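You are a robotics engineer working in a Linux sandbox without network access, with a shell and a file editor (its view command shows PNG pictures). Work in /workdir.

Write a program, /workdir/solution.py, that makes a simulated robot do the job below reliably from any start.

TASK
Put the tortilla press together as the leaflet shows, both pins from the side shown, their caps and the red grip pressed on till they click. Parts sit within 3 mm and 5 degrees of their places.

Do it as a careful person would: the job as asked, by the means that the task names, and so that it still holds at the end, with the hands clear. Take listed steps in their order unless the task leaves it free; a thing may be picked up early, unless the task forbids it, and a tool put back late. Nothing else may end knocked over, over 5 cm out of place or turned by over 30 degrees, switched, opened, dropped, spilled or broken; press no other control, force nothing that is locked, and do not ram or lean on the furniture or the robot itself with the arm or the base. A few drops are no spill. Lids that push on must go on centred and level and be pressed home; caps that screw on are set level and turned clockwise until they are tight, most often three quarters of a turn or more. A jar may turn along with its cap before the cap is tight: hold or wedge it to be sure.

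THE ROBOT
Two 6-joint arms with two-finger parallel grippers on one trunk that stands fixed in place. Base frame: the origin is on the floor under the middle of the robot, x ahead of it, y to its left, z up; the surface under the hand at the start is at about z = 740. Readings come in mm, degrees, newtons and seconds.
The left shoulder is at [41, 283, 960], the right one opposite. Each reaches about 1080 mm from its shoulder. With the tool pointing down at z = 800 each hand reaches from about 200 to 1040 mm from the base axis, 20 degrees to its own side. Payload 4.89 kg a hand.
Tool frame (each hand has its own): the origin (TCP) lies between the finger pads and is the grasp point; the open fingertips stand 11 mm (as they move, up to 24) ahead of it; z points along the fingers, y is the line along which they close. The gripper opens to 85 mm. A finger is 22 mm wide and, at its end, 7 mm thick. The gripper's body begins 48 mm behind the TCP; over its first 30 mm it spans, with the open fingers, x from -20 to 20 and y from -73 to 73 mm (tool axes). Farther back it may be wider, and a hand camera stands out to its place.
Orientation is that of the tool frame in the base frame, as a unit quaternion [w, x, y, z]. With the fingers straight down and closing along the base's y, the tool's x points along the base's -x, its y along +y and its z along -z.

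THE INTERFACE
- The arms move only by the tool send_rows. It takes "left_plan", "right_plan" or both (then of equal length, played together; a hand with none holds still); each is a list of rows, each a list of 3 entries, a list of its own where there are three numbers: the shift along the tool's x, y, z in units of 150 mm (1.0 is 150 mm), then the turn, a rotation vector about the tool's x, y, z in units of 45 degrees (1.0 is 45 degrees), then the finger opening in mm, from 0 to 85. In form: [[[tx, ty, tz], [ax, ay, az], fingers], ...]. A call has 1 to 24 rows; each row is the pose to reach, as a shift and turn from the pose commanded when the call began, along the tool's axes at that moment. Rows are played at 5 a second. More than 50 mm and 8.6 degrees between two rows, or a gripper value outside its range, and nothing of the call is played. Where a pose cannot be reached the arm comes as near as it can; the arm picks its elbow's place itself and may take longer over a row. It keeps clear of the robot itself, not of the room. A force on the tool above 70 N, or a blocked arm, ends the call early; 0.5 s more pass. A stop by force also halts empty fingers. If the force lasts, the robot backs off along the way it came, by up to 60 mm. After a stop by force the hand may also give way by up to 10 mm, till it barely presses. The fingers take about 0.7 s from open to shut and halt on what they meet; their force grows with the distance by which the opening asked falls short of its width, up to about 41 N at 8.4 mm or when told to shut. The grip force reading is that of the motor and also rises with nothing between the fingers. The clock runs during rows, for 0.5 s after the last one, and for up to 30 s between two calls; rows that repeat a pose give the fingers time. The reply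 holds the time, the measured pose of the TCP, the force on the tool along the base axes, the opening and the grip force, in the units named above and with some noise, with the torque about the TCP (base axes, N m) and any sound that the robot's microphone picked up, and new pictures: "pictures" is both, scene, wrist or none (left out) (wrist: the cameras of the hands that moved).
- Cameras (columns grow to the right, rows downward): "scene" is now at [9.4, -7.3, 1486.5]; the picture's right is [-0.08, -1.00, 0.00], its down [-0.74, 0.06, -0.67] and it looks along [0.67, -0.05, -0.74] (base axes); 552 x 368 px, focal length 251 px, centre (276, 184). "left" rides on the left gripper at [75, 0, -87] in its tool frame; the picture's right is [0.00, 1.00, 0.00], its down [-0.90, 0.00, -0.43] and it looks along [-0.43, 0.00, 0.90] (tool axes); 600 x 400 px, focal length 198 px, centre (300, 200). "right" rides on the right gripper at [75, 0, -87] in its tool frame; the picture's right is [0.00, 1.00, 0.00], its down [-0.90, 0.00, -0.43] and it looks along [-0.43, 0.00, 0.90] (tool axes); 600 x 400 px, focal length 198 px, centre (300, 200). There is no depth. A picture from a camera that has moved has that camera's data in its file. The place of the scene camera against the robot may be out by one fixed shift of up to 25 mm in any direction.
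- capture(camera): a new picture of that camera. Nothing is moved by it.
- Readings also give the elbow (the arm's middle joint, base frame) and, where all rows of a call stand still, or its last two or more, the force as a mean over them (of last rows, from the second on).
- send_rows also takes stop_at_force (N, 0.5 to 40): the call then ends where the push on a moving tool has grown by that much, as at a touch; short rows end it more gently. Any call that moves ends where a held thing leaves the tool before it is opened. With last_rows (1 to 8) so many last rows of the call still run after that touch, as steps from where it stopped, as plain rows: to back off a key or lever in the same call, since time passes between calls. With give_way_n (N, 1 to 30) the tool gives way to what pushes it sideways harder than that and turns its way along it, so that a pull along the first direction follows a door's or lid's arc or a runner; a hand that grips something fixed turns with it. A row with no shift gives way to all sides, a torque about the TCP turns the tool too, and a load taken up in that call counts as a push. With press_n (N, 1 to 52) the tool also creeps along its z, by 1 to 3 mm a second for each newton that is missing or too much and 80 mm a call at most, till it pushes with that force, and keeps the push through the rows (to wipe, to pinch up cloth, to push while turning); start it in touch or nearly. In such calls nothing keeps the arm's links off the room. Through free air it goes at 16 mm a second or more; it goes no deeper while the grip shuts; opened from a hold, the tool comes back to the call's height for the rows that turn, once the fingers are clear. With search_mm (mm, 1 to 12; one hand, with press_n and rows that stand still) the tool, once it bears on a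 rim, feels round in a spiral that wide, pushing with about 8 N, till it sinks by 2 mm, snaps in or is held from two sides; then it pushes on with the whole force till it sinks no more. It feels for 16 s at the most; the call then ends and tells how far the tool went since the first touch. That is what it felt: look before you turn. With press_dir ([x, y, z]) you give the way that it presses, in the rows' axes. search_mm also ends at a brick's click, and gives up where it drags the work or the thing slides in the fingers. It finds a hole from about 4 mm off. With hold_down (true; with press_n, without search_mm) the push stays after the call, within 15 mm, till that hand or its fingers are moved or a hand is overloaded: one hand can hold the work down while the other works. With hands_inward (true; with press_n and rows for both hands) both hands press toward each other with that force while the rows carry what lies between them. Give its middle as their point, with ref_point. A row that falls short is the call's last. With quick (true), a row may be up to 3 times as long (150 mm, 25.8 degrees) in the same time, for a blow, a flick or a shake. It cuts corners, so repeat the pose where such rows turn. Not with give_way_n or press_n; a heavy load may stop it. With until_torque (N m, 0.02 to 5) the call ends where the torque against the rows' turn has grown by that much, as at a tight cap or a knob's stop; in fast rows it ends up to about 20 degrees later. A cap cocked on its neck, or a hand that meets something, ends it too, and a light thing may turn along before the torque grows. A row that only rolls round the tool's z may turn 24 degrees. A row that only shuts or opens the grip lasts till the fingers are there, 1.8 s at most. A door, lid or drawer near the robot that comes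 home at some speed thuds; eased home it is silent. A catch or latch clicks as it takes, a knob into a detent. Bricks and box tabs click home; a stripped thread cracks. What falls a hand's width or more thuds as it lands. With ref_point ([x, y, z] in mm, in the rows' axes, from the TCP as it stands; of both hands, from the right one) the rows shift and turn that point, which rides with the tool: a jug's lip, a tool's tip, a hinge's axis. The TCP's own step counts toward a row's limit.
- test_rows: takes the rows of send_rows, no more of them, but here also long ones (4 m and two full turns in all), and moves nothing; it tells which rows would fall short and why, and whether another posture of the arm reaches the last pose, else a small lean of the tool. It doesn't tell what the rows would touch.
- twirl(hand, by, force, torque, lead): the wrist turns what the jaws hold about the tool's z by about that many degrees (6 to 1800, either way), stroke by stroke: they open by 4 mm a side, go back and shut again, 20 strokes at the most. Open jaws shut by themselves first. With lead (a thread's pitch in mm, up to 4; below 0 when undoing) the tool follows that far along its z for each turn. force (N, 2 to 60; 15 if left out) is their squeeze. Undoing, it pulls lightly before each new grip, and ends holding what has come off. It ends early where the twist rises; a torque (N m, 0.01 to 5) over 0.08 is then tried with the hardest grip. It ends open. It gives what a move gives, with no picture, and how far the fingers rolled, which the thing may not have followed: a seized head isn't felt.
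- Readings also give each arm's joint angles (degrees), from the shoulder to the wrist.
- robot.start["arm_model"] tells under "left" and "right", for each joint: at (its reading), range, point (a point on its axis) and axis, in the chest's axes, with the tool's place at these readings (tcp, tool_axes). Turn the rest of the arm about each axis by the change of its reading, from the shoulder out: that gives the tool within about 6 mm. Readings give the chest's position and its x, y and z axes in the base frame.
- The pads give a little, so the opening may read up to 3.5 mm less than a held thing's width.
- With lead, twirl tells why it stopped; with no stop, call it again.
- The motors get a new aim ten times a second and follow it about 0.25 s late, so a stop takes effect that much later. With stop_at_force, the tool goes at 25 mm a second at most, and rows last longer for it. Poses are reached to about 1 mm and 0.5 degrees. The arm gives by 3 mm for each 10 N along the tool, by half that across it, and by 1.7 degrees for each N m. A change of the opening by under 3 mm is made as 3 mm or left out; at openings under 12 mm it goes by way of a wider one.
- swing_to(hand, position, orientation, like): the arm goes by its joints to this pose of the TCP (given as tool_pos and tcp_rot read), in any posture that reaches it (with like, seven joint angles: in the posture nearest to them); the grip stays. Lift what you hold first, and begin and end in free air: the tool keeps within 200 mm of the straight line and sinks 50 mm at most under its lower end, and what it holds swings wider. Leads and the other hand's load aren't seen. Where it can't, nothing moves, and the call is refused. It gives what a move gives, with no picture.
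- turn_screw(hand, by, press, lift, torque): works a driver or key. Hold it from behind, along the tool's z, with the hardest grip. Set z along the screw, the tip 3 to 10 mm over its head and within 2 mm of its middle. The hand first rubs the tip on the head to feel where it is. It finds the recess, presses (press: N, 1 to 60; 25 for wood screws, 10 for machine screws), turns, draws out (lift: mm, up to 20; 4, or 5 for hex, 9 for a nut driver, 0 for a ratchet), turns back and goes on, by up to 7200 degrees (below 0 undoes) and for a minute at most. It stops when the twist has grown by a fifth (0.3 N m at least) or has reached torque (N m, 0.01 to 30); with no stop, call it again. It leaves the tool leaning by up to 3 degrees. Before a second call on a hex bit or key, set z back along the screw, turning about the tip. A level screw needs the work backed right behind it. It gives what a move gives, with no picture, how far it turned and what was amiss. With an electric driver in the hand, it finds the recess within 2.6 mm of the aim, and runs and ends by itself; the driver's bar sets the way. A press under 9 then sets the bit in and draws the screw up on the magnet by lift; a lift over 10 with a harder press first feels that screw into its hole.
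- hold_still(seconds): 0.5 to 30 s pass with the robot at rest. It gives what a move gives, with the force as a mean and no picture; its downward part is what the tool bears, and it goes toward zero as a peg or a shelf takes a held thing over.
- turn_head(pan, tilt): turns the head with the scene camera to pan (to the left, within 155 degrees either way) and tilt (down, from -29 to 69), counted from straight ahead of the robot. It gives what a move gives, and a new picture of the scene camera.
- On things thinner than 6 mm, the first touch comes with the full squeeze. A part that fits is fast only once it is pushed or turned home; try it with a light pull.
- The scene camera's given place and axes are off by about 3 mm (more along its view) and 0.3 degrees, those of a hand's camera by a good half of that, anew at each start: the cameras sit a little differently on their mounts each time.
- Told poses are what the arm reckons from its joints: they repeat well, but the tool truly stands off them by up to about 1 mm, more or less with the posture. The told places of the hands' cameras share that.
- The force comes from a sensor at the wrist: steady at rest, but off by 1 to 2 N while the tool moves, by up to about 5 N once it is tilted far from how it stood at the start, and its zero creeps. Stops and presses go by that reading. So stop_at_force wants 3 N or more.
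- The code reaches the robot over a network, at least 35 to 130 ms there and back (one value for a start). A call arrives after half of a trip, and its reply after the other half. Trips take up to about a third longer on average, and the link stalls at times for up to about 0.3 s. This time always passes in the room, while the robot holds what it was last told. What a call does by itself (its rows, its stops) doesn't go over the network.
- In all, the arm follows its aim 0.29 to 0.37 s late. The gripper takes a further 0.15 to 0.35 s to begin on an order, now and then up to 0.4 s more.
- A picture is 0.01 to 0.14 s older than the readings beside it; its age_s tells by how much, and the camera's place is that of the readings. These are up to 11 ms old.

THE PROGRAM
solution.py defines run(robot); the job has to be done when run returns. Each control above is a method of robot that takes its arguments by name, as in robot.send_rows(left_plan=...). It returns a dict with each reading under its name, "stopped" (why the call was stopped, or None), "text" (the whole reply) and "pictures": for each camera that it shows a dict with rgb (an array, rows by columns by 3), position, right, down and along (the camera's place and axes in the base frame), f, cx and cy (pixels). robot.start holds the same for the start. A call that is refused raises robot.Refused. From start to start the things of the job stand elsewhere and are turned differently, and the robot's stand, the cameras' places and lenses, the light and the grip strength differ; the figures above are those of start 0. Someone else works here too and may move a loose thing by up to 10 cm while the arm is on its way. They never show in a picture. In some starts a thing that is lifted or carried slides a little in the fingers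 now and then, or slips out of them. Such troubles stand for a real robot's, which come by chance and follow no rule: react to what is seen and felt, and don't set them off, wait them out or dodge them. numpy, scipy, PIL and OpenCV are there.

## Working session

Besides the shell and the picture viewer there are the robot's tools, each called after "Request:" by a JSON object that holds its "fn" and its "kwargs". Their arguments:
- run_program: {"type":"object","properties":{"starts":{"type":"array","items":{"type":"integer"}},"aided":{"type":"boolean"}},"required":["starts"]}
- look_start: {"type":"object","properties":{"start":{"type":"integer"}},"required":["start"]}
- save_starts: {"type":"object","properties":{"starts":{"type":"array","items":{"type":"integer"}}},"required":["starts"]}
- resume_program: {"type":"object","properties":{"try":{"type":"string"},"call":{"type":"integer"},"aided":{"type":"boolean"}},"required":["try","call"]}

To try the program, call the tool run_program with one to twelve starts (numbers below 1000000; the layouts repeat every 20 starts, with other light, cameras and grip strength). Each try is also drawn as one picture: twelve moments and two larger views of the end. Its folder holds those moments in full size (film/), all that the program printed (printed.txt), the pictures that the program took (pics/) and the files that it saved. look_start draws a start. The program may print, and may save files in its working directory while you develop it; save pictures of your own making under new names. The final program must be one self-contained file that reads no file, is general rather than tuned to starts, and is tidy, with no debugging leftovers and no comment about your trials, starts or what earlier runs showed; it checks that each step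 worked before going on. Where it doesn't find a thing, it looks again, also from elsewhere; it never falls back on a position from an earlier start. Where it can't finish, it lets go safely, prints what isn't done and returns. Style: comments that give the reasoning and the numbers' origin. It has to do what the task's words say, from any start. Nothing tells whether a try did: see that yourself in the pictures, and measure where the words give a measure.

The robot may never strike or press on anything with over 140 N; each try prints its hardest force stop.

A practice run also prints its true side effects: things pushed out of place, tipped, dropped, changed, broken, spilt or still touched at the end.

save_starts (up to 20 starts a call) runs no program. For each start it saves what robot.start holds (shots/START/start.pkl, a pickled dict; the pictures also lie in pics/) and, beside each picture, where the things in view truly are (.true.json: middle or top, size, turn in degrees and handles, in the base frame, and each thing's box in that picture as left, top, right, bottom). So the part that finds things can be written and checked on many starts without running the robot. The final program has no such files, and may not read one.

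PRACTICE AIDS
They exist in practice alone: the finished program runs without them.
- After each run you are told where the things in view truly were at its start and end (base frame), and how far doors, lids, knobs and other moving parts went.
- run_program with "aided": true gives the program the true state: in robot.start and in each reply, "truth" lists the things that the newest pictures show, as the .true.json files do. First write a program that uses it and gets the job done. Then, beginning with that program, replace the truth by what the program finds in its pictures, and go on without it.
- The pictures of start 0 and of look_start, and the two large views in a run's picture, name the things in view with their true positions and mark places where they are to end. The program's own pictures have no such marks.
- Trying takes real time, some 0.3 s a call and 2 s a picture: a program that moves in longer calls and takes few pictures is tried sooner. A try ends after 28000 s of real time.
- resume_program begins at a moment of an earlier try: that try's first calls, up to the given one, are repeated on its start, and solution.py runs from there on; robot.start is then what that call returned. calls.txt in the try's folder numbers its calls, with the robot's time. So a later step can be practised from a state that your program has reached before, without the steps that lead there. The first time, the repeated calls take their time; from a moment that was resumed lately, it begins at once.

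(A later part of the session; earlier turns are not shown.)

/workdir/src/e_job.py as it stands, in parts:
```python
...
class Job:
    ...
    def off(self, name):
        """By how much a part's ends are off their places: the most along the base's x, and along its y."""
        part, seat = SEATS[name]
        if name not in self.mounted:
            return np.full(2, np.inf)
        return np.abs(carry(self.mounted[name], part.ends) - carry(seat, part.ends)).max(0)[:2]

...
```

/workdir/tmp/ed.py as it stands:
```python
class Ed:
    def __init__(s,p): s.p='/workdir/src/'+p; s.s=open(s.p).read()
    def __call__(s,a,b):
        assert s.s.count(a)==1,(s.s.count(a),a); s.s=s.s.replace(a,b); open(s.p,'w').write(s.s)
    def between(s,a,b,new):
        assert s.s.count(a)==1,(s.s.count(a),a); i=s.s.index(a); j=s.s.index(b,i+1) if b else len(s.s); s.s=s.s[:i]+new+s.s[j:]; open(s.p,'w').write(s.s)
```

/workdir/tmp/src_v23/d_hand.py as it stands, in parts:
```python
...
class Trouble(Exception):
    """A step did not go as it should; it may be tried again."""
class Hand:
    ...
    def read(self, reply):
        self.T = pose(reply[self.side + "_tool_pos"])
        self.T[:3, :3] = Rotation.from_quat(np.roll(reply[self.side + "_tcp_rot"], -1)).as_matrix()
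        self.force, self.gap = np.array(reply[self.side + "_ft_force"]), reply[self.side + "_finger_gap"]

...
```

```bash
cd /workdir && python - <<'E'
exec(open('/workdir/tmp/ed.py').read())
e=Ed('e_job.py')
e('''                # The pin's tip draws an eye into line from 2.2 mm off. If it fails twice, the eye is laid anew.
                if pin not in self.mounted and (
                        (self.off(leaf) > (6, 2.2)).any() or
                        self.tries[self.slide_on, pin] >= 2 * self.tries[self.lay_in, leaf] > 0):
''','''                # The pin's tip draws an eye into line from 2.2 mm off; otherwise the eye is laid anew.
                if pin not in self.mounted and (self.jammed == pin or (self.off(leaf) > (6, 2.2)).any()):
''')
e('''        raise Trouble(f"the {name} does not go on")''','''        self.jammed = name
        raise Trouble(f"the {name} does not go on")''')
e('''        self.handled, self.clicks = name, hand.clicks
''','''        self.handled, self.jammed, self.clicks = name, None, hand.clicks
''')
e('''        self.clicks = 0         # the clicks''','''        self.jammed = None      # the same, if that part would not go on
        self.clicks = 0         # the clicks''')
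E
sed -n 55,345p src/e_job.py
```

```text
def pusher(T, lean):
    """The tool that pushes with its shut fingertips on the origin of T, along T's -x.

    It leans back, out of the other hand's way; its camera is then on top and looks along the push.
    """
    return T @ pose(turn=lean * Y) @ upright((0, 0, 0), 180) @ pose((-9.5, 0, -22.5))


# ------------------------------------------------------------------ the job

class Job:
    def __init__(self, robot):
        self.left, self.right = Hand(robot, "left"), Hand(robot, "right")
        self.left.other, self.right.other = self.right, self.left
        self.hands = {"left": self.left, "right": self.right}
        self.base = None        # the base's pose as last seen
        self.placed = False     # whether it stands where it can be worked on
        self.mounted = {}       # by name: where a part was last seen on the press, in the base's frame
        self.fast = set()       # the names of the parts that a click has fastened
        self.handled = None     # the name of the part that was last taken
        self.jammed = None      # the same, if that part would not go on
        self.clicks = 0         # the clicks that had been heard by then
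        self.source = None      # where that part first lay
        self.lost = set()       # the kinds of parts of which one has gone astray
        self.visited = []       # where parts were sought; a second visit there has to wait its turn
        self.stray = None       # a place that the press has to make room at
        self.closeups = []      # the newest pictures of the press
        self.overview, self.emptied = [], []        # pictures of the table, and places in them that are bare by now
        self.tries = collections.Counter()

    # ---- getting about

    def travel(self, hand, goal, opening=None):
        """Go to a goal, over all that stands on the table unless the goal is close by."""
        hand.opening = hand.opening if opening is None else opening
        if norm((goal - hand.aim)[:2, 3]) < 20:
            hand.move(goal)
        else:
            height = max(TABLE + CRUISE, goal[2, 3])
            hand.move(raised(hand.aim, max(height - hand.aim[2, 3], 0)), raised(goal, height - goal[2, 3]), goal)

    def park(self, hand):
        self.travel(hand, upright((480, 340 * hand.outward, TABLE + 200)))

    def look_down(self, hand, point, camera_side=180):
        """A picture from 150 mm over a point, or from as near as the arm gets without a full stretch."""
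        out = point[:2] - hand.shoulder
        place = hand.shoulder + out * min(860 / norm(out), 1)
        self.travel(hand, upright((*place, TABLE + 150), camera_side), 85)
        return hand.look()

    def close_on(self, hand, part, tool, room):
        """Come down on a part with this much room beside each finger, and shut them on it."""
        self.travel(hand, tool @ pose(-30 * Z), part.widths[1] + 2 * room)
        # A touch up to 12 mm early may be the board that the part has come to lie on.
        if hand.move(tool, touch=5) and hand.T[2, 3] - tool[2, 3] > 12:
            raise Trouble(f"the fingers met something at the {part.name}")
        hand.grip(0)
        if not part.widths[0] - 2 < hand.gap < part.widths[1] + 2:
            raise Trouble(f"the fingers missed the {part.name}")

    def let_go(self, hand):
        hand.grip(min(hand.gap + 12, 85))
        hand.move(raised(hand.aim, 30), step=15)

    def recover(self):
        """Lay what is held back where it came from, open the fingers and lift the hands."""
        for hand, _ in itertools.product(self.hands.values(), range(2)):    # twice, in case of a stop
            with contextlib.suppress(Trouble):
                if hand.part:
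                    tool = self.source @ inv(hand.held)
                    with contextlib.suppress(Trouble):      # then it is set down where the hand is
                        self.travel(hand, raised(tool, 25))
                    hand.move(raised(hand.aim, tool[2, 3] - 12 - hand.aim[2, 3]), touch=4)
                if hand.opening == 0 and hand.gap > 5:
                    self.let_go(hand)
                self.park(hand)

    # ---- looking

    def calibrate(self, hand):
        """Calibrate a camera, with the pads in front of bare table."""
        results = []
        for x, y, side in ((380, 200, 180), (380, 330, 180), (420, 250, 180 + 90 * hand.outward)):
            self.travel(hand, upright((x, y * hand.outward, TABLE + 130), side), 85)
            results.append(hand.find_mount())
            if results[-1][0] > 0.7:
                break
        match, mount = max(results, key=lambda r: r[0])
        if match < 0.3:
            raise Trouble(f"the {hand.side} camera does not show its fingers")
        hand.mount, hand.calibrated = mount, True

    def survey(self):
        """Picture the whole table from above the leaflet's top (265 mm), each time from other places."""
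        x, y = ((0, 0), (-20, 60), (10, -40))[self.tries["survey"] % 3]
        self.tries["survey"] += 1
        self.overview, self.emptied = [], []
        for ahead in (470, 650, 830):
            for hand in self.hands.values():
                self.travel(hand, upright((ahead + x, (210 + y) * hand.outward, TABLE + 290)), 85)
            self.overview += [hand.look() for hand in self.hands.values()]

    def press(self, slack=1.5):
        """The base and what is on it, as bodies by name."""
        if self.base is None:
            return {}
        base = Body(BASE, self.base, (slack, slack, 0.6, 0.1, 0.1, slack / 2))
        return {"base": base} | {name: Body(SEATS[name][0].shape, self.base @ T, SEATS[name][0].play, base)
                                 for name, T in self.mounted.items()}

    def covers(self, points):
        """Whether the press stands over any of these points."""
        eye = points.mean(0) + 2000 * Z
        return any((body.shape.hit(carry(inv(body.T), eye), (points - eye) @ body.T[:3, :3]) < 1).any()
                   for body in self.press().values())

    def refine(self, part, guess, views, turns):
        """The best fit of a part near a guess, out of its ways of resting and these turns about its middle.

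        One that went astray may also lie aslant on something else; it takes several views to tell that.
        """
        def best(starts, play, reach):
            bodies = [Body(part.shape, T, play) for T in starts]
            for body in bodies:
                fit([body], [copy.copy(view) for view in views], reach, self.press().values())
                if self.covers(carry(raised(body.T, 5), [part.middle])):    # there it could not have been seen
                    body.found = body.match = 0
            return max(bodies, key=lambda b: b.found)

        middle, starts = carry(guess, part.middle), []
        for rest, turn in itertools.product(part.rests, turns):
            T = pose(TABLE * Z, (heading(guess) + turn) * Z) @ rest
            # Along the line of sight the outline stays where it is.
            ray, shift = middle - views[0].T[:3, 3], middle - carry(T, part.middle)
            starts.append(pose(shift - ray * shift[2] / ray[2]) @ T)
        resting = best(starts, (8, 8, 0.5, 0.1, 0.1, 15), 6)
        if part not in self.lost or len(views) == 1:
            return resting
        play = 10 * np.r_[1, 1, 1, 1 - part.axis * (part is not THE_PLATE)]     # a bar's roll doesn't show
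        aslant = best([guess], play, 12)
        aslant = best([aslant.T @ pose(part.middle, turn * Z) @ pose(-part.middle) for turn in turns], play, 12)
        return aslant if aslant.found > 1.15 * resting.found else resting

    def recognise(self, part, views, around, radius):
        """The likeliest pose of a loose part, or None, with its merit (search score and match, up to 2)."""
        guesses, found = [], [(0, None)]
        lifts = (15, 30, 45) if part in self.lost and len(views) > 1 else ()
        for rest in part.rests + [raised(part.rests[0], lift) for lift in lifts]:
            guesses += views[0].search(part.shape, raised(rest, TABLE), around, radius, self.press().values())
        for score, T in sorted(guesses, key=lambda g: -g[0])[:6]:
            middle = carry(T, part.middle)
            gone = views[0] in self.overview and any(norm(middle - place) < 25 for place in self.emptied)
            if not gone and self.hands[part.side or "left"].arm(upright(middle))[1] < 1100:
                body = self.refine(part, T, views, part.turns)
                if score + body.match > 0.65 and body.match > 0.2:
                    visits = sum(norm(middle - place) < 40 for place in self.visited) * (radius > 110)
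                    found.append(((score + body.match) / (1 + visits / 3), body.T))
        return max(found, key=lambda f: f[0])

    def spot(self, part):
        """Roughly where a loose part lies, by the overview; one that went astray may also lie on the press."""
        found = [self.recognise(part, [view], view.T[:3, 3] + 130 * X, 330) for view in self.overview]
        if part in self.lost and self.base is not None:
            found.append(self.recognise(part, self.closeups, self.base[:3, 3], 130))
        _, T = max(found, key=lambda f: f[0])
        if T is None:
            raise Trouble(f"no {part.name} is in sight")
        return T

    def find(self, hand, part):
        """Exactly where a loose part lies: from two places above it, and then from just over its grasp."""
        around = carry(self.spot(part), part.middle)
        views = [self.look_down(hand, around + y * hand.outward * Y) for y in (60, -20)][::-1]
        _, T = self.recognise(part, views, around, 110)
        self.visited.append(around)
        if T is not None and part in self.lost:
            T = self.refine(part, T, views, range(0, 360, 12)).T
        for _ in range(3):
            if T is None:
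                break
            self.travel(hand, self.tool_on(hand, T @ self.grasp_for(part, T)[0]) @ pose(-45 * Z), 60)
            views.append(hand.look(SHAKE))
            body = self.refine(part, T, views, [turn for turn in part.turns if turn % 90 == 0])
            if part is THE_CAP:
                standing = self.refine(THE_CAP_ON_END, pose(T[:3, 3]), views, THE_CAP_ON_END.turns)
                if standing.match > body.match:
                    self.tip_over(hand, standing.T[:3, 3])
                    raise Trouble("the cap stood on its end")
            # If it was moved in the meantime, the older pictures still fit but the newest doesn't.
            still = Body(part.shape, body.T, (1, 1, 0.3, 0.1, 0.1, 1))
            fit([still], [copy.copy(views[-1])], 3, self.press().values())
            change, T = twist(inv(T) @ body.T), body.T
            if min(body.match, still.match) < 0.3:
                break
            if norm(change[:3]) < 8 and norm(change[3:]) < 20:
                return T
        raise Trouble(f"the {part.name} is not where it was")

    def tip_over(self, hand, place):
        """Set a standing cap down at a slant of 62 degrees; it falls onto its side from 47 on."""
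        self.close_on(hand, THE_CAP_ON_END, pose(place) @ THE_CAP_ON_END.grasp, room=8)
        slanted = pose(place + 8.5 * Z, -62 * X) @ pose(-8.5 * Z) @ THE_CAP_ON_END.grasp
        hand.move(raised(hand.aim, 50), raised(slanted, 50))
        hand.move(slanted, touch=3)
        self.let_go(hand)

    def inspect(self, hand):
        """Look down on both forks and fit the whole press; see if the part last handled is on it."""
        self.park(hand.other)
        views = self.closeups = []
        for y in (15, 135):
            self.travel(hand, self.base @ upright((0, y, CRUISE + 10), 270), 85)
            views.append(hand.look(SHAKE))
        name, fits = self.handled, []
        # A pin or the grip may have been left part way on.
        for out in (0, 15, 30) if name and SEATS[name][0] in (THE_PIN, THE_GRIP) else (0,):
            if name:
                self.mounted[name] = SEATS[name][1] @ pose(out * X)
            fits.append(self.press(slack=8))
            fit(list(fits[-1].values()), [copy.copy(view) for view in views], 14)
            if fits[-1][name or "base"].match > 0.6:
                break
        bodies = max(fits, key=lambda f: f[name or "base"].match)
        base = bodies.pop("base")
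        if base.match < 0.3:
            self.base = None
            raise Trouble("the base is not where it was")
        self.base = flat(base.T, TABLE)
        for name, body in bodies.items():
            # The base's bare disc passes for up to half of the plate's outline.
            if body.match > (0.6 if name == "plate" else 0.3):
                self.mounted[name] = flat(inv(base.T) @ body.T, SEATS[name][1][2, 3])
            elif name not in self.fast or body.match < 0.2:
                del self.mounted[name]
                self.fast.discard(name)

    def off(self, name):
        """By how much a part's ends are off their places: the most along the base's x, and along its y."""
        part, seat = SEATS[name]
        if name not in self.mounted:
            return np.full(2, np.inf)
        return np.abs(carry(self.mounted[name], part.ends) - carry(seat, part.ends)).max(0)[:2]

    def sight(self, hand, watched):
        """Measure how the part lies in the fingers, and the press beside it in the same pictures.

        The hand's own camera looks down on both; the other one, if it watches, adds the heights.
        """
        part = hand.part
        views = [hand.look()] + ([hand.other.look((1.5, 1.5, 1.5, 0.15, 0.15, 0.15))] if watched else [])
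        bodies = self.press()
        # A six-sided part is taken across its corners; a smaller gap tells that it has rolled onto its flats.
        roll = pose(turn=30 * X * (part.six_sided and hand.gap < np.mean(part.widths)))
        # The pads leave it free to slide between them. Only a pin is held so far from its centre of mass
        # that it may also swing about the line that they close along.
        axes, swings = np.abs(hand.held[:3, :3].T), (0, -15, -30, 15) if part is THE_PIN else (0,)
        play = np.r_[axes @ (4, 0.4, 4 if watched else 2), axes @ (8 if watched else 0.5, 1 + 9 * any(swings), 0.8)]
        tries = []
        for x, z, swing in [(0, 0, swing) for swing in swings] + [(0, 6, 0), (0, -6, 0), (-7, 0, 0), (7, 0, 0)]:
            slid = pose((x, 0, 18 + z), swing * Y) @ pose(-18 * Z)
            tries.append(Body(part.shape, hand.T @ slid @ hand.held @ roll, play))
            fit(tries[-1:], [copy.copy(view) for view in views], 8, bodies.values())
            if tries[-1].match > 0.7:
                break
        held = max(tries, key=lambda b: b.match + 0.1 * (b is tries[0]))
        fit([held, *bodies.values()], views, 5)
        if held.match < 0.3:
            raise Trouble(f"the {part.name} does not lie in the fingers as it should")
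        if max(body.match for body in bodies.values()) < 0.3:
            raise Trouble("the base is not where it was")
        self.base = flat(bodies["base"].T, TABLE)
        hand.held = inv(hand.T) @ (level(held.T) if part.six_sided else held.T)
        return bodies

    # ---- the base

    def find_base(self):
        """Find the base in the overview; once the plate hides it, by the plate."""
        self.base = None
        if "plate" in self.mounted:
            self.base = pose((*self.spot(THE_PLATE)[:2, 3], TABLE), -90 * Z)
        else:
            self.placed = False
            self.base = flat(self.spot(THE_BASE), TABLE)

    def clearance(self):
        """A function that tells how far points on the table lie from all things but the base."""
        xs, ys = np.arange(200, 1000, 4.), np.arange(-400, 400, 4.)
        shadow = Body(Shape("any", turned(Z, (0, 95), (23, 95)), box(-34, 34, -126, 128, 0, 70)), self.base)
        charts = [view.chart("any", xs, ys, TABLE, [shadow]) for view in self.overview]
```

```bash
cd /workdir && ls && cat build.sh && wc -l src/*.py && cat src/a_geo.py src/b_shapes.py
```

```text
__pycache__
build.sh
dev
lib0.py
pics
runs
shots
solution.py
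src
start0
tmp
#!/bin/bash
cd /workdir
cat src/*.py > solution.py
[ "$1" = final ] || cat dev/wrap.py >> solution.py
[ "$1" = drops ] && cat dev/drops.py >> solution.py
python -m py_compile solution.py && wc -l solution.py
   68 src/a_geo.py
   81 src/b_shapes.py
  202 src/c_vision.py
  138 src/d_hand.py
  634 src/e_job.py
 1123 total
import collections
import contextlib
import copy
import itertools

import cv2
import numpy as np
from scipy import ndimage
from scipy.spatial import ConvexHull
from scipy.spatial.transform import Rotation

X, Y, Z = np.eye(3)
inv, norm = np.linalg.inv, np.linalg.norm


# ------------------------------------------------------------------ poses
# A pose is a 4 x 4 matrix. Lengths are in mm, angles in degrees, forces in N.

def pose(shift=(0, 0, 0), turn=(0, 0, 0)):
    """The pose with this shift and this rotation vector."""
    T = np.eye(4)
    T[:3, :3] = Rotation.from_rotvec(turn, degrees=True).as_matrix()
    T[:3, 3] = shift
    return T


def twist(T):
    """The shift and the rotation vector of a pose, as six numbers."""
    return np.r_[T[:3, 3], Rotation.from_matrix(T[:3, :3]).as_rotvec(degrees=True)]


def carry(T, points):
    """Points given in the frame T, in the frame that T is given in."""
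    return np.asarray(points, float) @ T[:3, :3].T + T[:3, 3]


def raised(T, by):
    return pose(by * Z) @ T


def heading(T):
    """The compass direction of a frame's x axis."""
    return np.degrees(np.arctan2(T[1, 0], T[0, 0]))


def wrap(angle):
    return (angle + 180) % 360 - 180


def flat(T, z):
    """A frame set level at this height."""
    return pose((T[0, 3], T[1, 3], z), heading(T) * Z)


def level(T):
    """A frame rolled about its x axis till its y axis is level: round parts fit in any roll."""
    return T @ pose(turn=-np.degrees(np.arctan2(T[2, 1], T[2, 2])) * X)


def upright(position, camera_side=180):
    """A tool with its fingers down; its camera stands out in this compass direction."""
    return pose(position, camera_side * Z) @ pose(turn=180 * X)


def ramp(value, zero, one):
    return np.clip((value - zero) / (one - zero), 0, 1)


# ------------------------------------------------------------------ shapes
# Sizes were measured on close pictures of the parts and with the fingers.

def box(x0, x1, y0, y1, z0, z1):
    return np.array(list(itertools.product((x0, x1), (y0, y1), (z0, z1))), float)


def turned(axis, *rings, at=(0, 0, 0), sides=24):
    """The corners of a round (or six-sided) piece, from its (place along the axis, radius)."""
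    a = np.linspace(0, 2 * np.pi, sides, endpoint=False)[:, None]
    circle = np.cos(a) * np.roll(axis, 1) + np.sin(a) * np.roll(axis, 2)
    return np.vstack([place * axis + radius * circle for place, radius in rings]) + at


def lug(x0, x1, y, z):
    """One cheek of a fork: a post with a round top about the pin's hole."""
    return np.vstack([turned(X, (x0, 11), (x1, 11), at=(0, y, z)), box(x0, x1, y - 11, y + 11, 20, z)])


class Shape:
    """A thing of one colour, made of convex pieces that are given by their corners; the main one comes first."""

    def __init__(self, colour, *pieces):
        self.colour, self.pieces, self.corners = colour, pieces, np.vstack(pieces)
        self.faces = [np.unique(ConvexHull(p).equations.round(6), axis=0) for p in pieces]

    def hit(self, eye, rays):
        """At which multiple of each ray from the eye it meets the shape (inf: nowhere)."""
        first = np.full(len(rays), np.inf)
        for faces in self.faces:
            slope = rays @ faces[:, :3].T + 1e-12
            t = -(faces[:, :3] @ eye + faces[:, 3]) / slope
            enter, leave = np.where(slope < 0, t, 0).max(1), np.where(slope > 0, t, np.inf).min(1)
            first = np.where(enter < leave, np.minimum(first, enter), first)
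        return first


# The base's frame lies on the table under the disc's middle, with y toward the tall fork.
# The leaflet has both pins go in from its +x side.
LOW, TALL = np.array([0, -99, 33.]), np.array([0, 101, 57.])    # the forks' holes
BASE = Shape("black", turned(Z, (18, 83), (23, 83), sides=64), box(-22, 22, -114, 116, 18, 23),
             *[lug(x, x + 10, *hole[1:]) for x in (-22, 12) for hole in (LOW, TALL)],
             box(-12, 12, -113, -110, 20, 31), box(-12, 12, 111, 115, 20, 55), box(-12, 12, 89, 112, 20, 47))
# The plate's frame lies under its disc's middle, with the eye toward -y.
PLATE = Shape("grey", turned(Z, (0, 83), (3.5, 83), sides=64),
              np.array([[x, y, z] for x in (-6, 6) for y, z in
                        ((-92, 3), (-92, 14), (-20, 27), (60, 27), (82, 10), (82, 3))]),
              turned(X, (-11, 10), (11, 10), at=(0, -99, 10)))
# The lever's frame lies in its eye, with the bar and the spigot toward -y. Its flanks mirror what is
# round it, so only the top of the bar (16 by 14 mm) and of the spigot (12 mm thick) show as grey.
LEVER = Shape("grey", box(-7.1, 7.1, -164.5, -7, 5, 7), turned(X, (-10.7, 9.8), (10.7, 9.8)),
              turned(Y, (-214, 4), (-213, 5), (-164.5, 5), at=(0, 0, 1)))
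# Pin, cap and grip lie along x, with the head or the closed end toward +x. The pin's frame lies
# under its head, the others' in their middle.
PIN = Shape("brass", turned(X, (0, 9.24), (15, 9.24), (17, 7.5), sides=6), turned(X, (-55, 1.5), (-53, 2.9), (0, 2.9)))
CAP = Shape("black", turned(X, (-8.5, 9.24), (6.5, 9.24), (8.5, 7.3), sides=6))
CAP_ON_END = Shape("black", turned(Z, (1, 9.24), (16, 9.24), sides=6), turned(Z, (0, 7.3), (17, 7.3), sides=6))
GRIP = Shape("red", turned(X, (-35, 13.3), (32, 13.3), (35, 10), sides=6))


def fingertip(gap):
    """How far the fingertips stand ahead of the TCP: 11 mm open, 24 mm shut, on the links' arc."""
    return np.sqrt(57 ** 2 - (gap / 2 - 6) ** 2) - 33


def pads(gap, near=11):
    tip = fingertip(gap)
    return [box(-11, near, s * gap / 2, s * (gap / 2 + 7.5), tip - 37, tip) for s in (-1, 1)]


def linkage(gap):
    """Generous bounds on the gripper behind its pads, with the camera: they hide what lies behind."""
    tip, g = fingertip(gap), gap / 2
    return [np.vstack([box(-11, 11, s * (g + 3), s * (g + 13), tip - 9, tip - 8),
                       box(-15, 15, s * (g + 1), s * (g + 24), tip - 50, tip - 35)]) for s in (-1, 1)] + [
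        np.vstack([box(-20, 20, s * (g - 1), s * (g + 27), tip - 50, tip - 42),
                   box(-20, 20, s * 5, s * 73, -80, -60)]) for s in (-1, 1)] + [
        np.vstack([box(-21, 21, -40, 40, -50, -48), box(-40, 40, -45, 45, -250, -85)]),
        box(40, 100, -25, 25, -135, -100)]
```

```bash
cd /workdir && cat src/c_vision.py
```

```text
# ------------------------------------------------------------------ seeing

class Body:
    """A shape at a pose. A fit may move it by about `play` (shifts and turns in its own axes),
    and moves it along with the body that it is `on`."""

    def __init__(self, shape, T, play=None, on=None):
        self.shape, self.T, self.play, self.on = shape, T, play, on
        self.found = self.match = 0     # how many points of its outline the last fit found, and what share


class View:
    """A picture from the camera pose T, with the bodies (grippers) that stood in it.

    Light and colour cast differ, so colours are judged against the table's in the same picture:
    by the log ratios red/green and blue/green, which shadows leave alone, and by log brightness.
    The limits lie between the values measured on the table (0, 0, 0), on bare metal (0.3, 0.45, 0.3),
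    wood (0.75, -0.4, 0.1), brass (0.8, -1.2, 0.1), the grip (2.7, 0.1, -1.3) and black (0.3, 0.5, -2.4).
    """

    def __init__(self, picture, T, hiders=(), play=None):
        self.T, self.hiders, self.play, self.on = T, list(hiders), play, None
        self.f, self.centre = picture["f"], np.array([picture["cx"], picture["cy"]]) - 0.5
        self.size = np.array(picture["rgb"].shape[1::-1])
        light = (picture["rgb"].astype("f4") / 255) ** 2.2 + 0.002
        red, green, blue = np.log(light).transpose(2, 0, 1)
        greenness = 2 * green - red - blue
        lit = green > np.percentile(green, 35)
        table = lit & (green - red > np.percentile((green - red)[lit], 75) - 0.1) & (greenness > 0.3)
        self.light = light / np.median(light[table] if table.any() else light[lit], 0)
        red, green, blue = np.log(self.light).transpose(2, 0, 1)
        a, b, level = red - green, blue - green, (red + green + blue) / 3
        self.colours = {
            "black": ramp(level, -0.4, -3.0) * ramp(a, 1.6, 1.0),
            "grey": ramp(b, 0.05, 0.35) * ramp(level, -1.9, -1.0) * ramp(a, 1.2, 0.8),
            "brass": ramp(b, -0.45, -1.1) * ramp(a, 2.2, 1.7),
            "red": ramp(a, 1.2, 2.2),
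            "any": 1 - ramp(np.hypot(a, b), 0.4, 0.15) * ramp(level, -1.9, -1.1)}

    def pixels(self, points):
        """Where points given in the camera's axes show."""
        return self.centre + self.f * points[..., :2] / np.maximum(points[..., 2:], 1e-3)

    def depth(self, body, pixels):
        """The depth at which each pixel meets a body."""
        T = inv(body.T) @ self.T
        rays = np.c_[(pixels - self.centre) / self.f, np.ones(len(pixels))]
        return body.shape.hit(T[:3, 3], rays @ T[:3, :3].T)

    def nearest(self, bodies, pixels, colour):
        """The depth at which each pixel first meets one of the bodies, and whether that has this colour."""
        depths = np.array([np.full(len(pixels), np.inf)] + [self.depth(body, pixels) for body in bodies])
        return depths.min(0), np.array([False] + [body.shape.colour == colour for body in bodies])[depths.argmin(0)]

    def outline(self, body, others):
        """Points (in the body's axes) on the part of its outline that must show, and their outward normals."""
        T, points, normals = inv(self.T) @ body.T, [np.zeros((0, 3))], [np.zeros((0, 2))]
        for piece in body.shape.pieces:
            corners = carry(T, piece)
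            if corners[:, 2].min() < 15:
                continue
            ring = ConvexHull(self.pixels(corners)).vertices
            ring = np.r_[ring, ring[0]]
            sides = np.diff(self.pixels(corners[ring]), axis=0)
            ends = np.r_[0, np.cumsum(norm(sides, axis=1))]
            s = np.arange(0.7, ends[-1], max(1.5, ends[-1] / 400))
            side = sides[np.searchsorted(ends, s) - 1]
            points.append(np.stack([np.interp(s, ends, c) for c in piece[ring].T], 1))
            normals.append(side[:, ::-1] * (1, -1) / norm(side, axis=1)[:, None])
        points, normals = np.vstack(points), np.vstack(normals)
        seen = carry(T, points)
        pixels = self.pixels(seen)
        shows = ((pixels > 4) & (pixels < self.size - 5)).all(1)
        points, normals, pixels, depth = points[shows], normals[shows], pixels[shows], seen[shows, 2]
        # An edge is lost behind a nearer thing, and in front of one of its own colour.
        others = [other for other in [*others, *self.hiders] if other is not body]
        behind, alike = self.nearest([body, *others], pixels + 2 * normals, body.shape.colour)
        shows = (~alike & (behind >= depth) & np.isinf(self.depth(body, pixels + 0.2 * normals))
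                 & (self.nearest(others, pixels - 1.5 * normals, None)[0] >= depth - 3))
        return points[shows], normals[shows]

    def edges(self, colour, pixels, normals, reach):
        """How far out along each normal this colour ends (within `reach` pixels), and how clearly (0 to 1)."""
        steps = np.arange(-reach - 2, reach + 2.1, 0.5)
        lines = pixels[:, None] + steps[:, None] * normals[:, None]
        share = sample(self.colours[colour], lines)
        fall = (share[:, :-8] + share[:, 2:-6] - share[:, 6:-2] - share[:, 8:]) / 2
        best = (fall * np.exp(-(steps[4:-4] / reach) ** 2 / 2)).argmax(1)
        offset, clear = steps[4 + best], fall[np.arange(len(best)), best]
        # Blur mixes light, so the true edge lies half way between the light inside and outside. That
        # is judged along the direction in colour space that shading of either side disturbs least.
        near = np.linspace(-2.5, 2.5, 21)
        light = sample(self.light, pixels[:, None] + (offset[:, None] + near)[..., None] * normals[:, None])
        inner, outer = light[:, :3].mean(1), light[:, -3:].mean(1)
        spread = sum(c[:, :, None] * c[:, None] + 0.01 * (c ** 2).sum(1)[:, None, None] * np.eye(3)
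                     for c in (inner, outer)) + 1e-6 * np.eye(3)
        way = np.linalg.solve(spread, (inner - outer)[..., None])
        inside = ((light - outer[:, None]) @ way)[..., 0] / ((inner - outer)[:, None] @ way + 1e-9)[..., 0]
        return offset + 0.25 * (ramp(inside, 0.3, 0.7).sum(1) - len(near) / 2), clear

    def chart(self, colour, xs, ys, z, known):
        """How far each cell of a level grid has this colour; nan where a gripper hides it, or a known body of it."""
        coarse = np.mgrid[0:self.size[1] + 1:4, 0:self.size[0] + 1:4][::-1].transpose(1, 2, 0)
        hidden = (np.isfinite(self.nearest(self.hiders, coarse.reshape(-1, 2), None)[0])
                  | self.nearest(known, coarse.reshape(-1, 2), colour)[1])
        cells = np.stack(np.meshgrid(xs, ys, [z], indexing="ij"), -1)[:, :, 0]
        pixels = np.clip(self.pixels(carry(inv(self.T), cells)), -9, 9999)
        shows = ((pixels > 0) & (pixels < self.size - 1)).all(-1)
        shows &= sample(hidden.reshape(coarse.shape[:2]).astype("f4"), pixels / 4) < 0.2
        return np.where(shows, sample(self.colours[colour], pixels), np.nan)

    def search(self, shape, rest, around, radius, known):
        """Where a shape, lying as in the pose `rest` but for a turn and a shift, may be: [(score, pose)].

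        The score is the share of its colour within its outline less that in a band round it. Paper in
        the band counts against it too, which rules out the parts that are printed on the leaflet.
        """
        corners = carry(rest, shape.corners)
        middle = np.r_[(corners.max(0) + corners.min(0))[:2] / 2, np.median(corners[:, 2])]
        span, eye = norm(corners - middle, axis=1).max(), self.T[:3, 3]
        spot = np.r_[around[:2], middle[2]]
        cell = max(span / 50, 0.8 * norm(spot - eye) / self.f)
        half, band = int(1.2 * span / cell) + 8, np.ones((7, 7))
        grid = cell * np.arange(-int(radius / cell) - half, int(radius / cell) + half + 1)
        own, paper = (np.nan_to_num(self.chart(colour, spot[0] + grid, spot[1] + grid, spot[2], known), nan=unseen)
                      for colour, unseen in ((shape.colour, 0.5), ("grey", 0)))
        poses, scores = [], []
        for turn in np.linspace(0, 360, int(np.clip(0.8 * span, 24, 90)), endpoint=False):
            poses.append(pose(spot, turn * Z) @ pose(-middle) @ rest)
            inside = np.zeros((2 * half + 1,) * 2, "u1")
            for piece in shape.pieces:
                rays = carry(poses[-1], piece) - eye
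                shadow = (eye + rays * (spot[2] - eye[2]) / np.minimum(rays[:, 2:], -20) - spot)[:, 1::-1]
                cv2.fillConvexPoly(inside, cv2.convexHull(np.int32(np.rint(shadow / cell + half))), 1)
            ring = cv2.dilate(inside, band) - inside
            inside, ring = (np.float32(m / max(m.sum(), 1)) for m in (inside, ring))
            scores.append(cv2.matchTemplate(own, inside - ring, cv2.TM_CCORR)
                          - cv2.matchTemplate(paper, ring, cv2.TM_CCORR))
        best, turns = np.max(scores, 0), np.argmax(scores, 0)
        peaks = np.argwhere((best > 0.15) & (best == ndimage.maximum_filter(best, int(1.5 * span / cell))))
        found = [(best[i, j], pose((grid[i + half], grid[j + half], 0)) @ poses[turns[i, j]]) for i, j in peaks]
        return sorted(found, key=lambda f: -f[0])[:4]


def sample(image, pixels):
    return cv2.remap(image, pixels.astype("f4"), None, cv2.INTER_LINEAR)


def fit(bodies, views, reach=8, scenery=()):
    """Move the bodies and views that have play till the outlines lie on the pictures' edges.

    Gauss-Newton steps with a shrinking search along the outline; edges that disagree lose their weight.
    The scenery is made of bodies that only hide things.
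    Blur and mirroring swell or shrink an outline by some tenths of a pixel. That is an unknown of its
    own for each body in each view, or it would be mistaken for a change of distance.
    """
    free = [thing for thing in [*bodies, *views] if thing.play is not None]
    slot = {id(thing): slice(6 * i, 6 * i + 6) for i, thing in enumerate(free)}
    expected = {id(thing): thing.T for thing in free}
    pairs = list(itertools.product(views, enumerate(bodies)))
    play = np.concatenate([thing.play for thing in free] + [np.full(len(pairs), 0.4)]) + 1e-3
    # Neighbouring points on an edge err alike, so each one counts as good to only 1.5 pixels.
    stiffness, shift = (1.5 / play) ** 2, np.zeros(len(play))
    for reach in (reach, reach, 0.6 * reach, 3, 2, 2):
        shift[6 * len(free):] = 0
        rows, misses, weights, owners = [np.zeros((0, len(shift)))], [[]], [[]], [[]]
        for swell, (view, (number, body)) in enumerate(pairs, 6 * len(free)):
            points, normals = view.outline(body, [*bodies, *scenery])
            if len(points) == 0:
                continue
            seen = carry(inv(view.T) @ body.T, points)
            miss, clear = view.edges(body.shape.colour, view.pixels(seen), normals, reach)
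            # Pixels along the normal for each mm that the point moves in the camera's axes.
            slope = view.f / seen[:, 2:] * np.c_[normals, -(normals * seen[:, :2]).sum(1) / seen[:, 2]]
            row = np.zeros((len(points), len(shift)))
            row[:, swell] = 1
            for thing, sign in ((body, 1), (body.on, 1), (view, -1)):
                if id(thing) in slot:
                    T = inv(thing.T) @ view.T
                    pull = sign * slope @ T[:3, :3].T
                    row[:, slot[id(thing)]] = np.c_[pull, np.radians(np.cross(carry(T, seen), pull))]
            rows.append(row)
            misses.append(miss)
            weights.append(ramp(clear, 0.12, 0.4))
            owners.append(np.full(len(points), number))
        rows, misses, weights, owners = (np.concatenate(c) for c in (rows, misses, weights, owners))
        step = np.zeros(len(shift))
        for scale in (reach, reach / 2, reach / 4, reach / 4):
            w = weights / (1 + ((misses - rows @ step) / scale) ** 2) ** 2
            step = np.linalg.solve((rows.T * w) @ rows + np.diag(stiffness), rows.T @ (w * misses) - stiffness * shift)
        shift += step
        for thing in free:
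            change = shift[slot[id(thing)]]
            thing.T = expected[id(thing)] @ pose(change[:3], change[3:])
            if id(thing.on) in slot:
                thing.T = thing.on.T @ inv(expected[id(thing.on)]) @ thing.T
    found = weights / (1 + ((misses - rows @ step) / 0.7) ** 4)
    for number, body in enumerate(bodies):
        body.found = found[owners == number].sum()
        body.match = body.found / max((owners == number).sum(), 12)
```

```bash
cd /workdir && cat src/d_hand.py
```

```text
# ------------------------------------------------------------------ moving

class Trouble(Exception):
    """A step did not go as it should; it may be tried again."""


class Hand:
    """One arm with its gripper and its camera."""

    def __init__(self, robot, side):
        self.robot, self.side, self.other = robot, side, None
        self.outward = 1 if side == "left" else -1
        self.shoulder = np.array([60, 420 * self.outward])      # the first joint's axis, from arm_model
        self.read(robot.start)
        self.aim, self.opening = self.T, 85     # what was last asked of it
        self.part = self.held = None            # what it holds, and its pose in the tool's frame
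        self.clicks = 0
        picture, camera = robot.start["pictures"][side], np.eye(4)
        axes = np.transpose([picture[k] for k in ("right", "down", "along")])
        camera[:3] = np.c_[Rotation.from_matrix(axes).as_matrix(), picture["position"]]
        self.mount, self.calibrated = inv(self.T) @ camera, False

    def read(self, reply):
        self.T = pose(reply[self.side + "_tool_pos"])
        self.T[:3, :3] = Rotation.from_quat(np.roll(reply[self.side + "_tcp_rot"], -1)).as_matrix()
        self.force, self.gap = np.array(reply[self.side + "_ft_force"]), reply[self.side + "_finger_gap"]

    def gripper(self):
        return Body(Shape("black", *pads(self.gap), *linkage(self.gap)), self.T)

    def picture(self):
        return self.robot.capture(camera=self.side)["pictures"][self.side]

    def look(self, play=None):
        return View(self.picture(), self.T @ self.mount, [self.gripper(), self.other.gripper()], play)

    def find_mount(self):
        """How the camera sits on its mount (some 2 mm off), from where the open pads show: (match, pose)."""
        view = View(self.picture(), self.mount, [Body(Shape("any", *linkage(self.gap)), np.eye(4))],
                    play=(3, 3, 3, 0.15, 0.15, 0.15))
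        # The pads' rounded corners show as if they ended at x = 8.5.
        body = Body(Shape("any", *pads(self.gap, near=8.5)), np.eye(4))
        fit([body], [view])
        return body.match, view.T

    def arm(self, T):
        """The arm's compass direction and its stretch for a tool pose (from arm_model: the wrist lies
        242 mm behind the TCP and 134 mm inward of the arm's plane)."""
        x, y = carry(T, -242 * Z)[:2] - self.shoulder
        stretch = np.hypot(x, y)
        return np.degrees(np.arctan2(y, x) + self.outward * np.arcsin(min(134 / stretch, 1))), stretch

    def wrist(self, T):
        """The last joint's turn from the middle of its range of 175 degrees either way."""
        return wrap(heading(T) - 180 - self.arm(T)[0])

    def route(self, goals, step):
        """Poses through the goals, close enough for rows; the wrist never turns through its stop."""
        poses = [self.aim]
        for goal in goals:
            start = poses[-1]
            spin = self.wrist(goal) - self.wrist(start) + self.arm(goal)[0] - self.arm(start)[0]
            lean = twist(inv(pose(turn=spin * Z) @ start) @ goal)[3:]
            shift = goal[:3, 3] - start[:3, 3]
            count = int(max(norm(shift) / step, (abs(spin) + norm(lean)) / 8)) + 1
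            for t in np.arange(1, count + 1) / count:
                poses.append(pose(turn=t * spin * Z) @ start @ pose(turn=t * lean))
                poses[-1][:3, 3] = start[:3, 3] + t * shift
        return poses[1:] + poses[-1:]

    def move(self, *goals, step=40, touch=None):
        """Go through the goals. With `touch` (N) go slowly, and tell if the force grew by that much."""
        stopped = play({self: self.route(goals, 8 if touch else step)}, touch)
        if not stopped:
            miss = twist(inv(self.aim) @ self.T)
            if norm(miss[:3]) > 6 or norm(miss[3:]) > 4:
                self.aim = self.T       # a pose that is out of reach does not become the commanded one
                raise Trouble(f"the {self.side} hand did not get where it should")
            # After a stop the commanded pose is known only roughly; each reading at rest narrows it down.
            self.aim = self.aim @ pose(0.4 * miss[:3], 0.4 * miss[3:])
        return stopped

    def feel(self, goal):
        """Go straight to a goal in short steps, giving way sideways. Tells how far short of it that ends.

        A chamfer that guides a part in pushes back with up to 7 N, and at 7 N the base begins to slide.
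        So the hand waits at that force, and gives up only if yielding sideways doesn't free the part.
        The arm itself gives by 0.15 mm for each newton sideways; the reading is good to 1.5 N.
        """
        shift = goal[:3, 3] - self.aim[:3, 3]
        way, rest, left, give, strained = shift / norm(shift), self.force, norm(shift), np.zeros(3), 0
        while True:
            against = (rest - self.force) @ way
            strained = strained + 1 if against > 4.5 else 0
            if strained > 4 or left == 0 and against <= 4.5:
                return (goal - self.T)[:3, 3] @ way
            aside = self.force - rest + against * way
            give += 0.25 * aside * (1 - 1.5 / max(norm(aside), 1.5))
            if against < 6.5:
                left = max(left - 2.5, 0)
            play({self: [pose(give - left * way) @ goal] * 4})

    def grip(self, opening):
        self.opening, self.part = opening, None
        play({self: [self.aim] * 4})


def play(paths, touch=None):
    """Send the hands along their poses together. Tells whether a touch ended it."""
    length = max(map(len, paths.values()))
    paths = {hand: path + path[-1:] * (length - len(path)) for hand, path in paths.items()}
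    first = next(iter(paths))
    for begin in range(0, length, 24):
        request = {"stop_at_force": touch} if touch else {}
        for hand, path in paths.items():
            twists = [twist(inv(hand.aim) @ T) for T in path[begin:begin + 24]]
            request[hand.side + "_plan"] = [[list(t[:3] / 150), list(t[3:] / 45), hand.opening] for t in twists]
        try:
            reply = first.robot.send_rows(**request)
        except first.robot.Refused as refusal:
            raise Trouble(f"a move was refused: {refusal}")
        for hand in (first, first.other):
            hand.read(reply)
            hand.clicks += any(line.startswith("heard") and ("snap" in line or "click" in line)
                               for line in reply["text"].splitlines())
        for hand, path in paths.items():
            hand.aim = hand.T if reply["stopped"] else path[:begin + 24][-1]
        for hand in (first, first.other):
            if hand.part and hand.gap < hand.part.widths[0] - 2:
                name, hand.part = hand.part.name, None
                raise Trouble(f"the {name} slipped out of the fingers")
        if reply["stopped"]:
            if touch and "as much as was asked" in reply["stopped"]:
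                return True
            raise Trouble(reply["stopped"])
    return False
```

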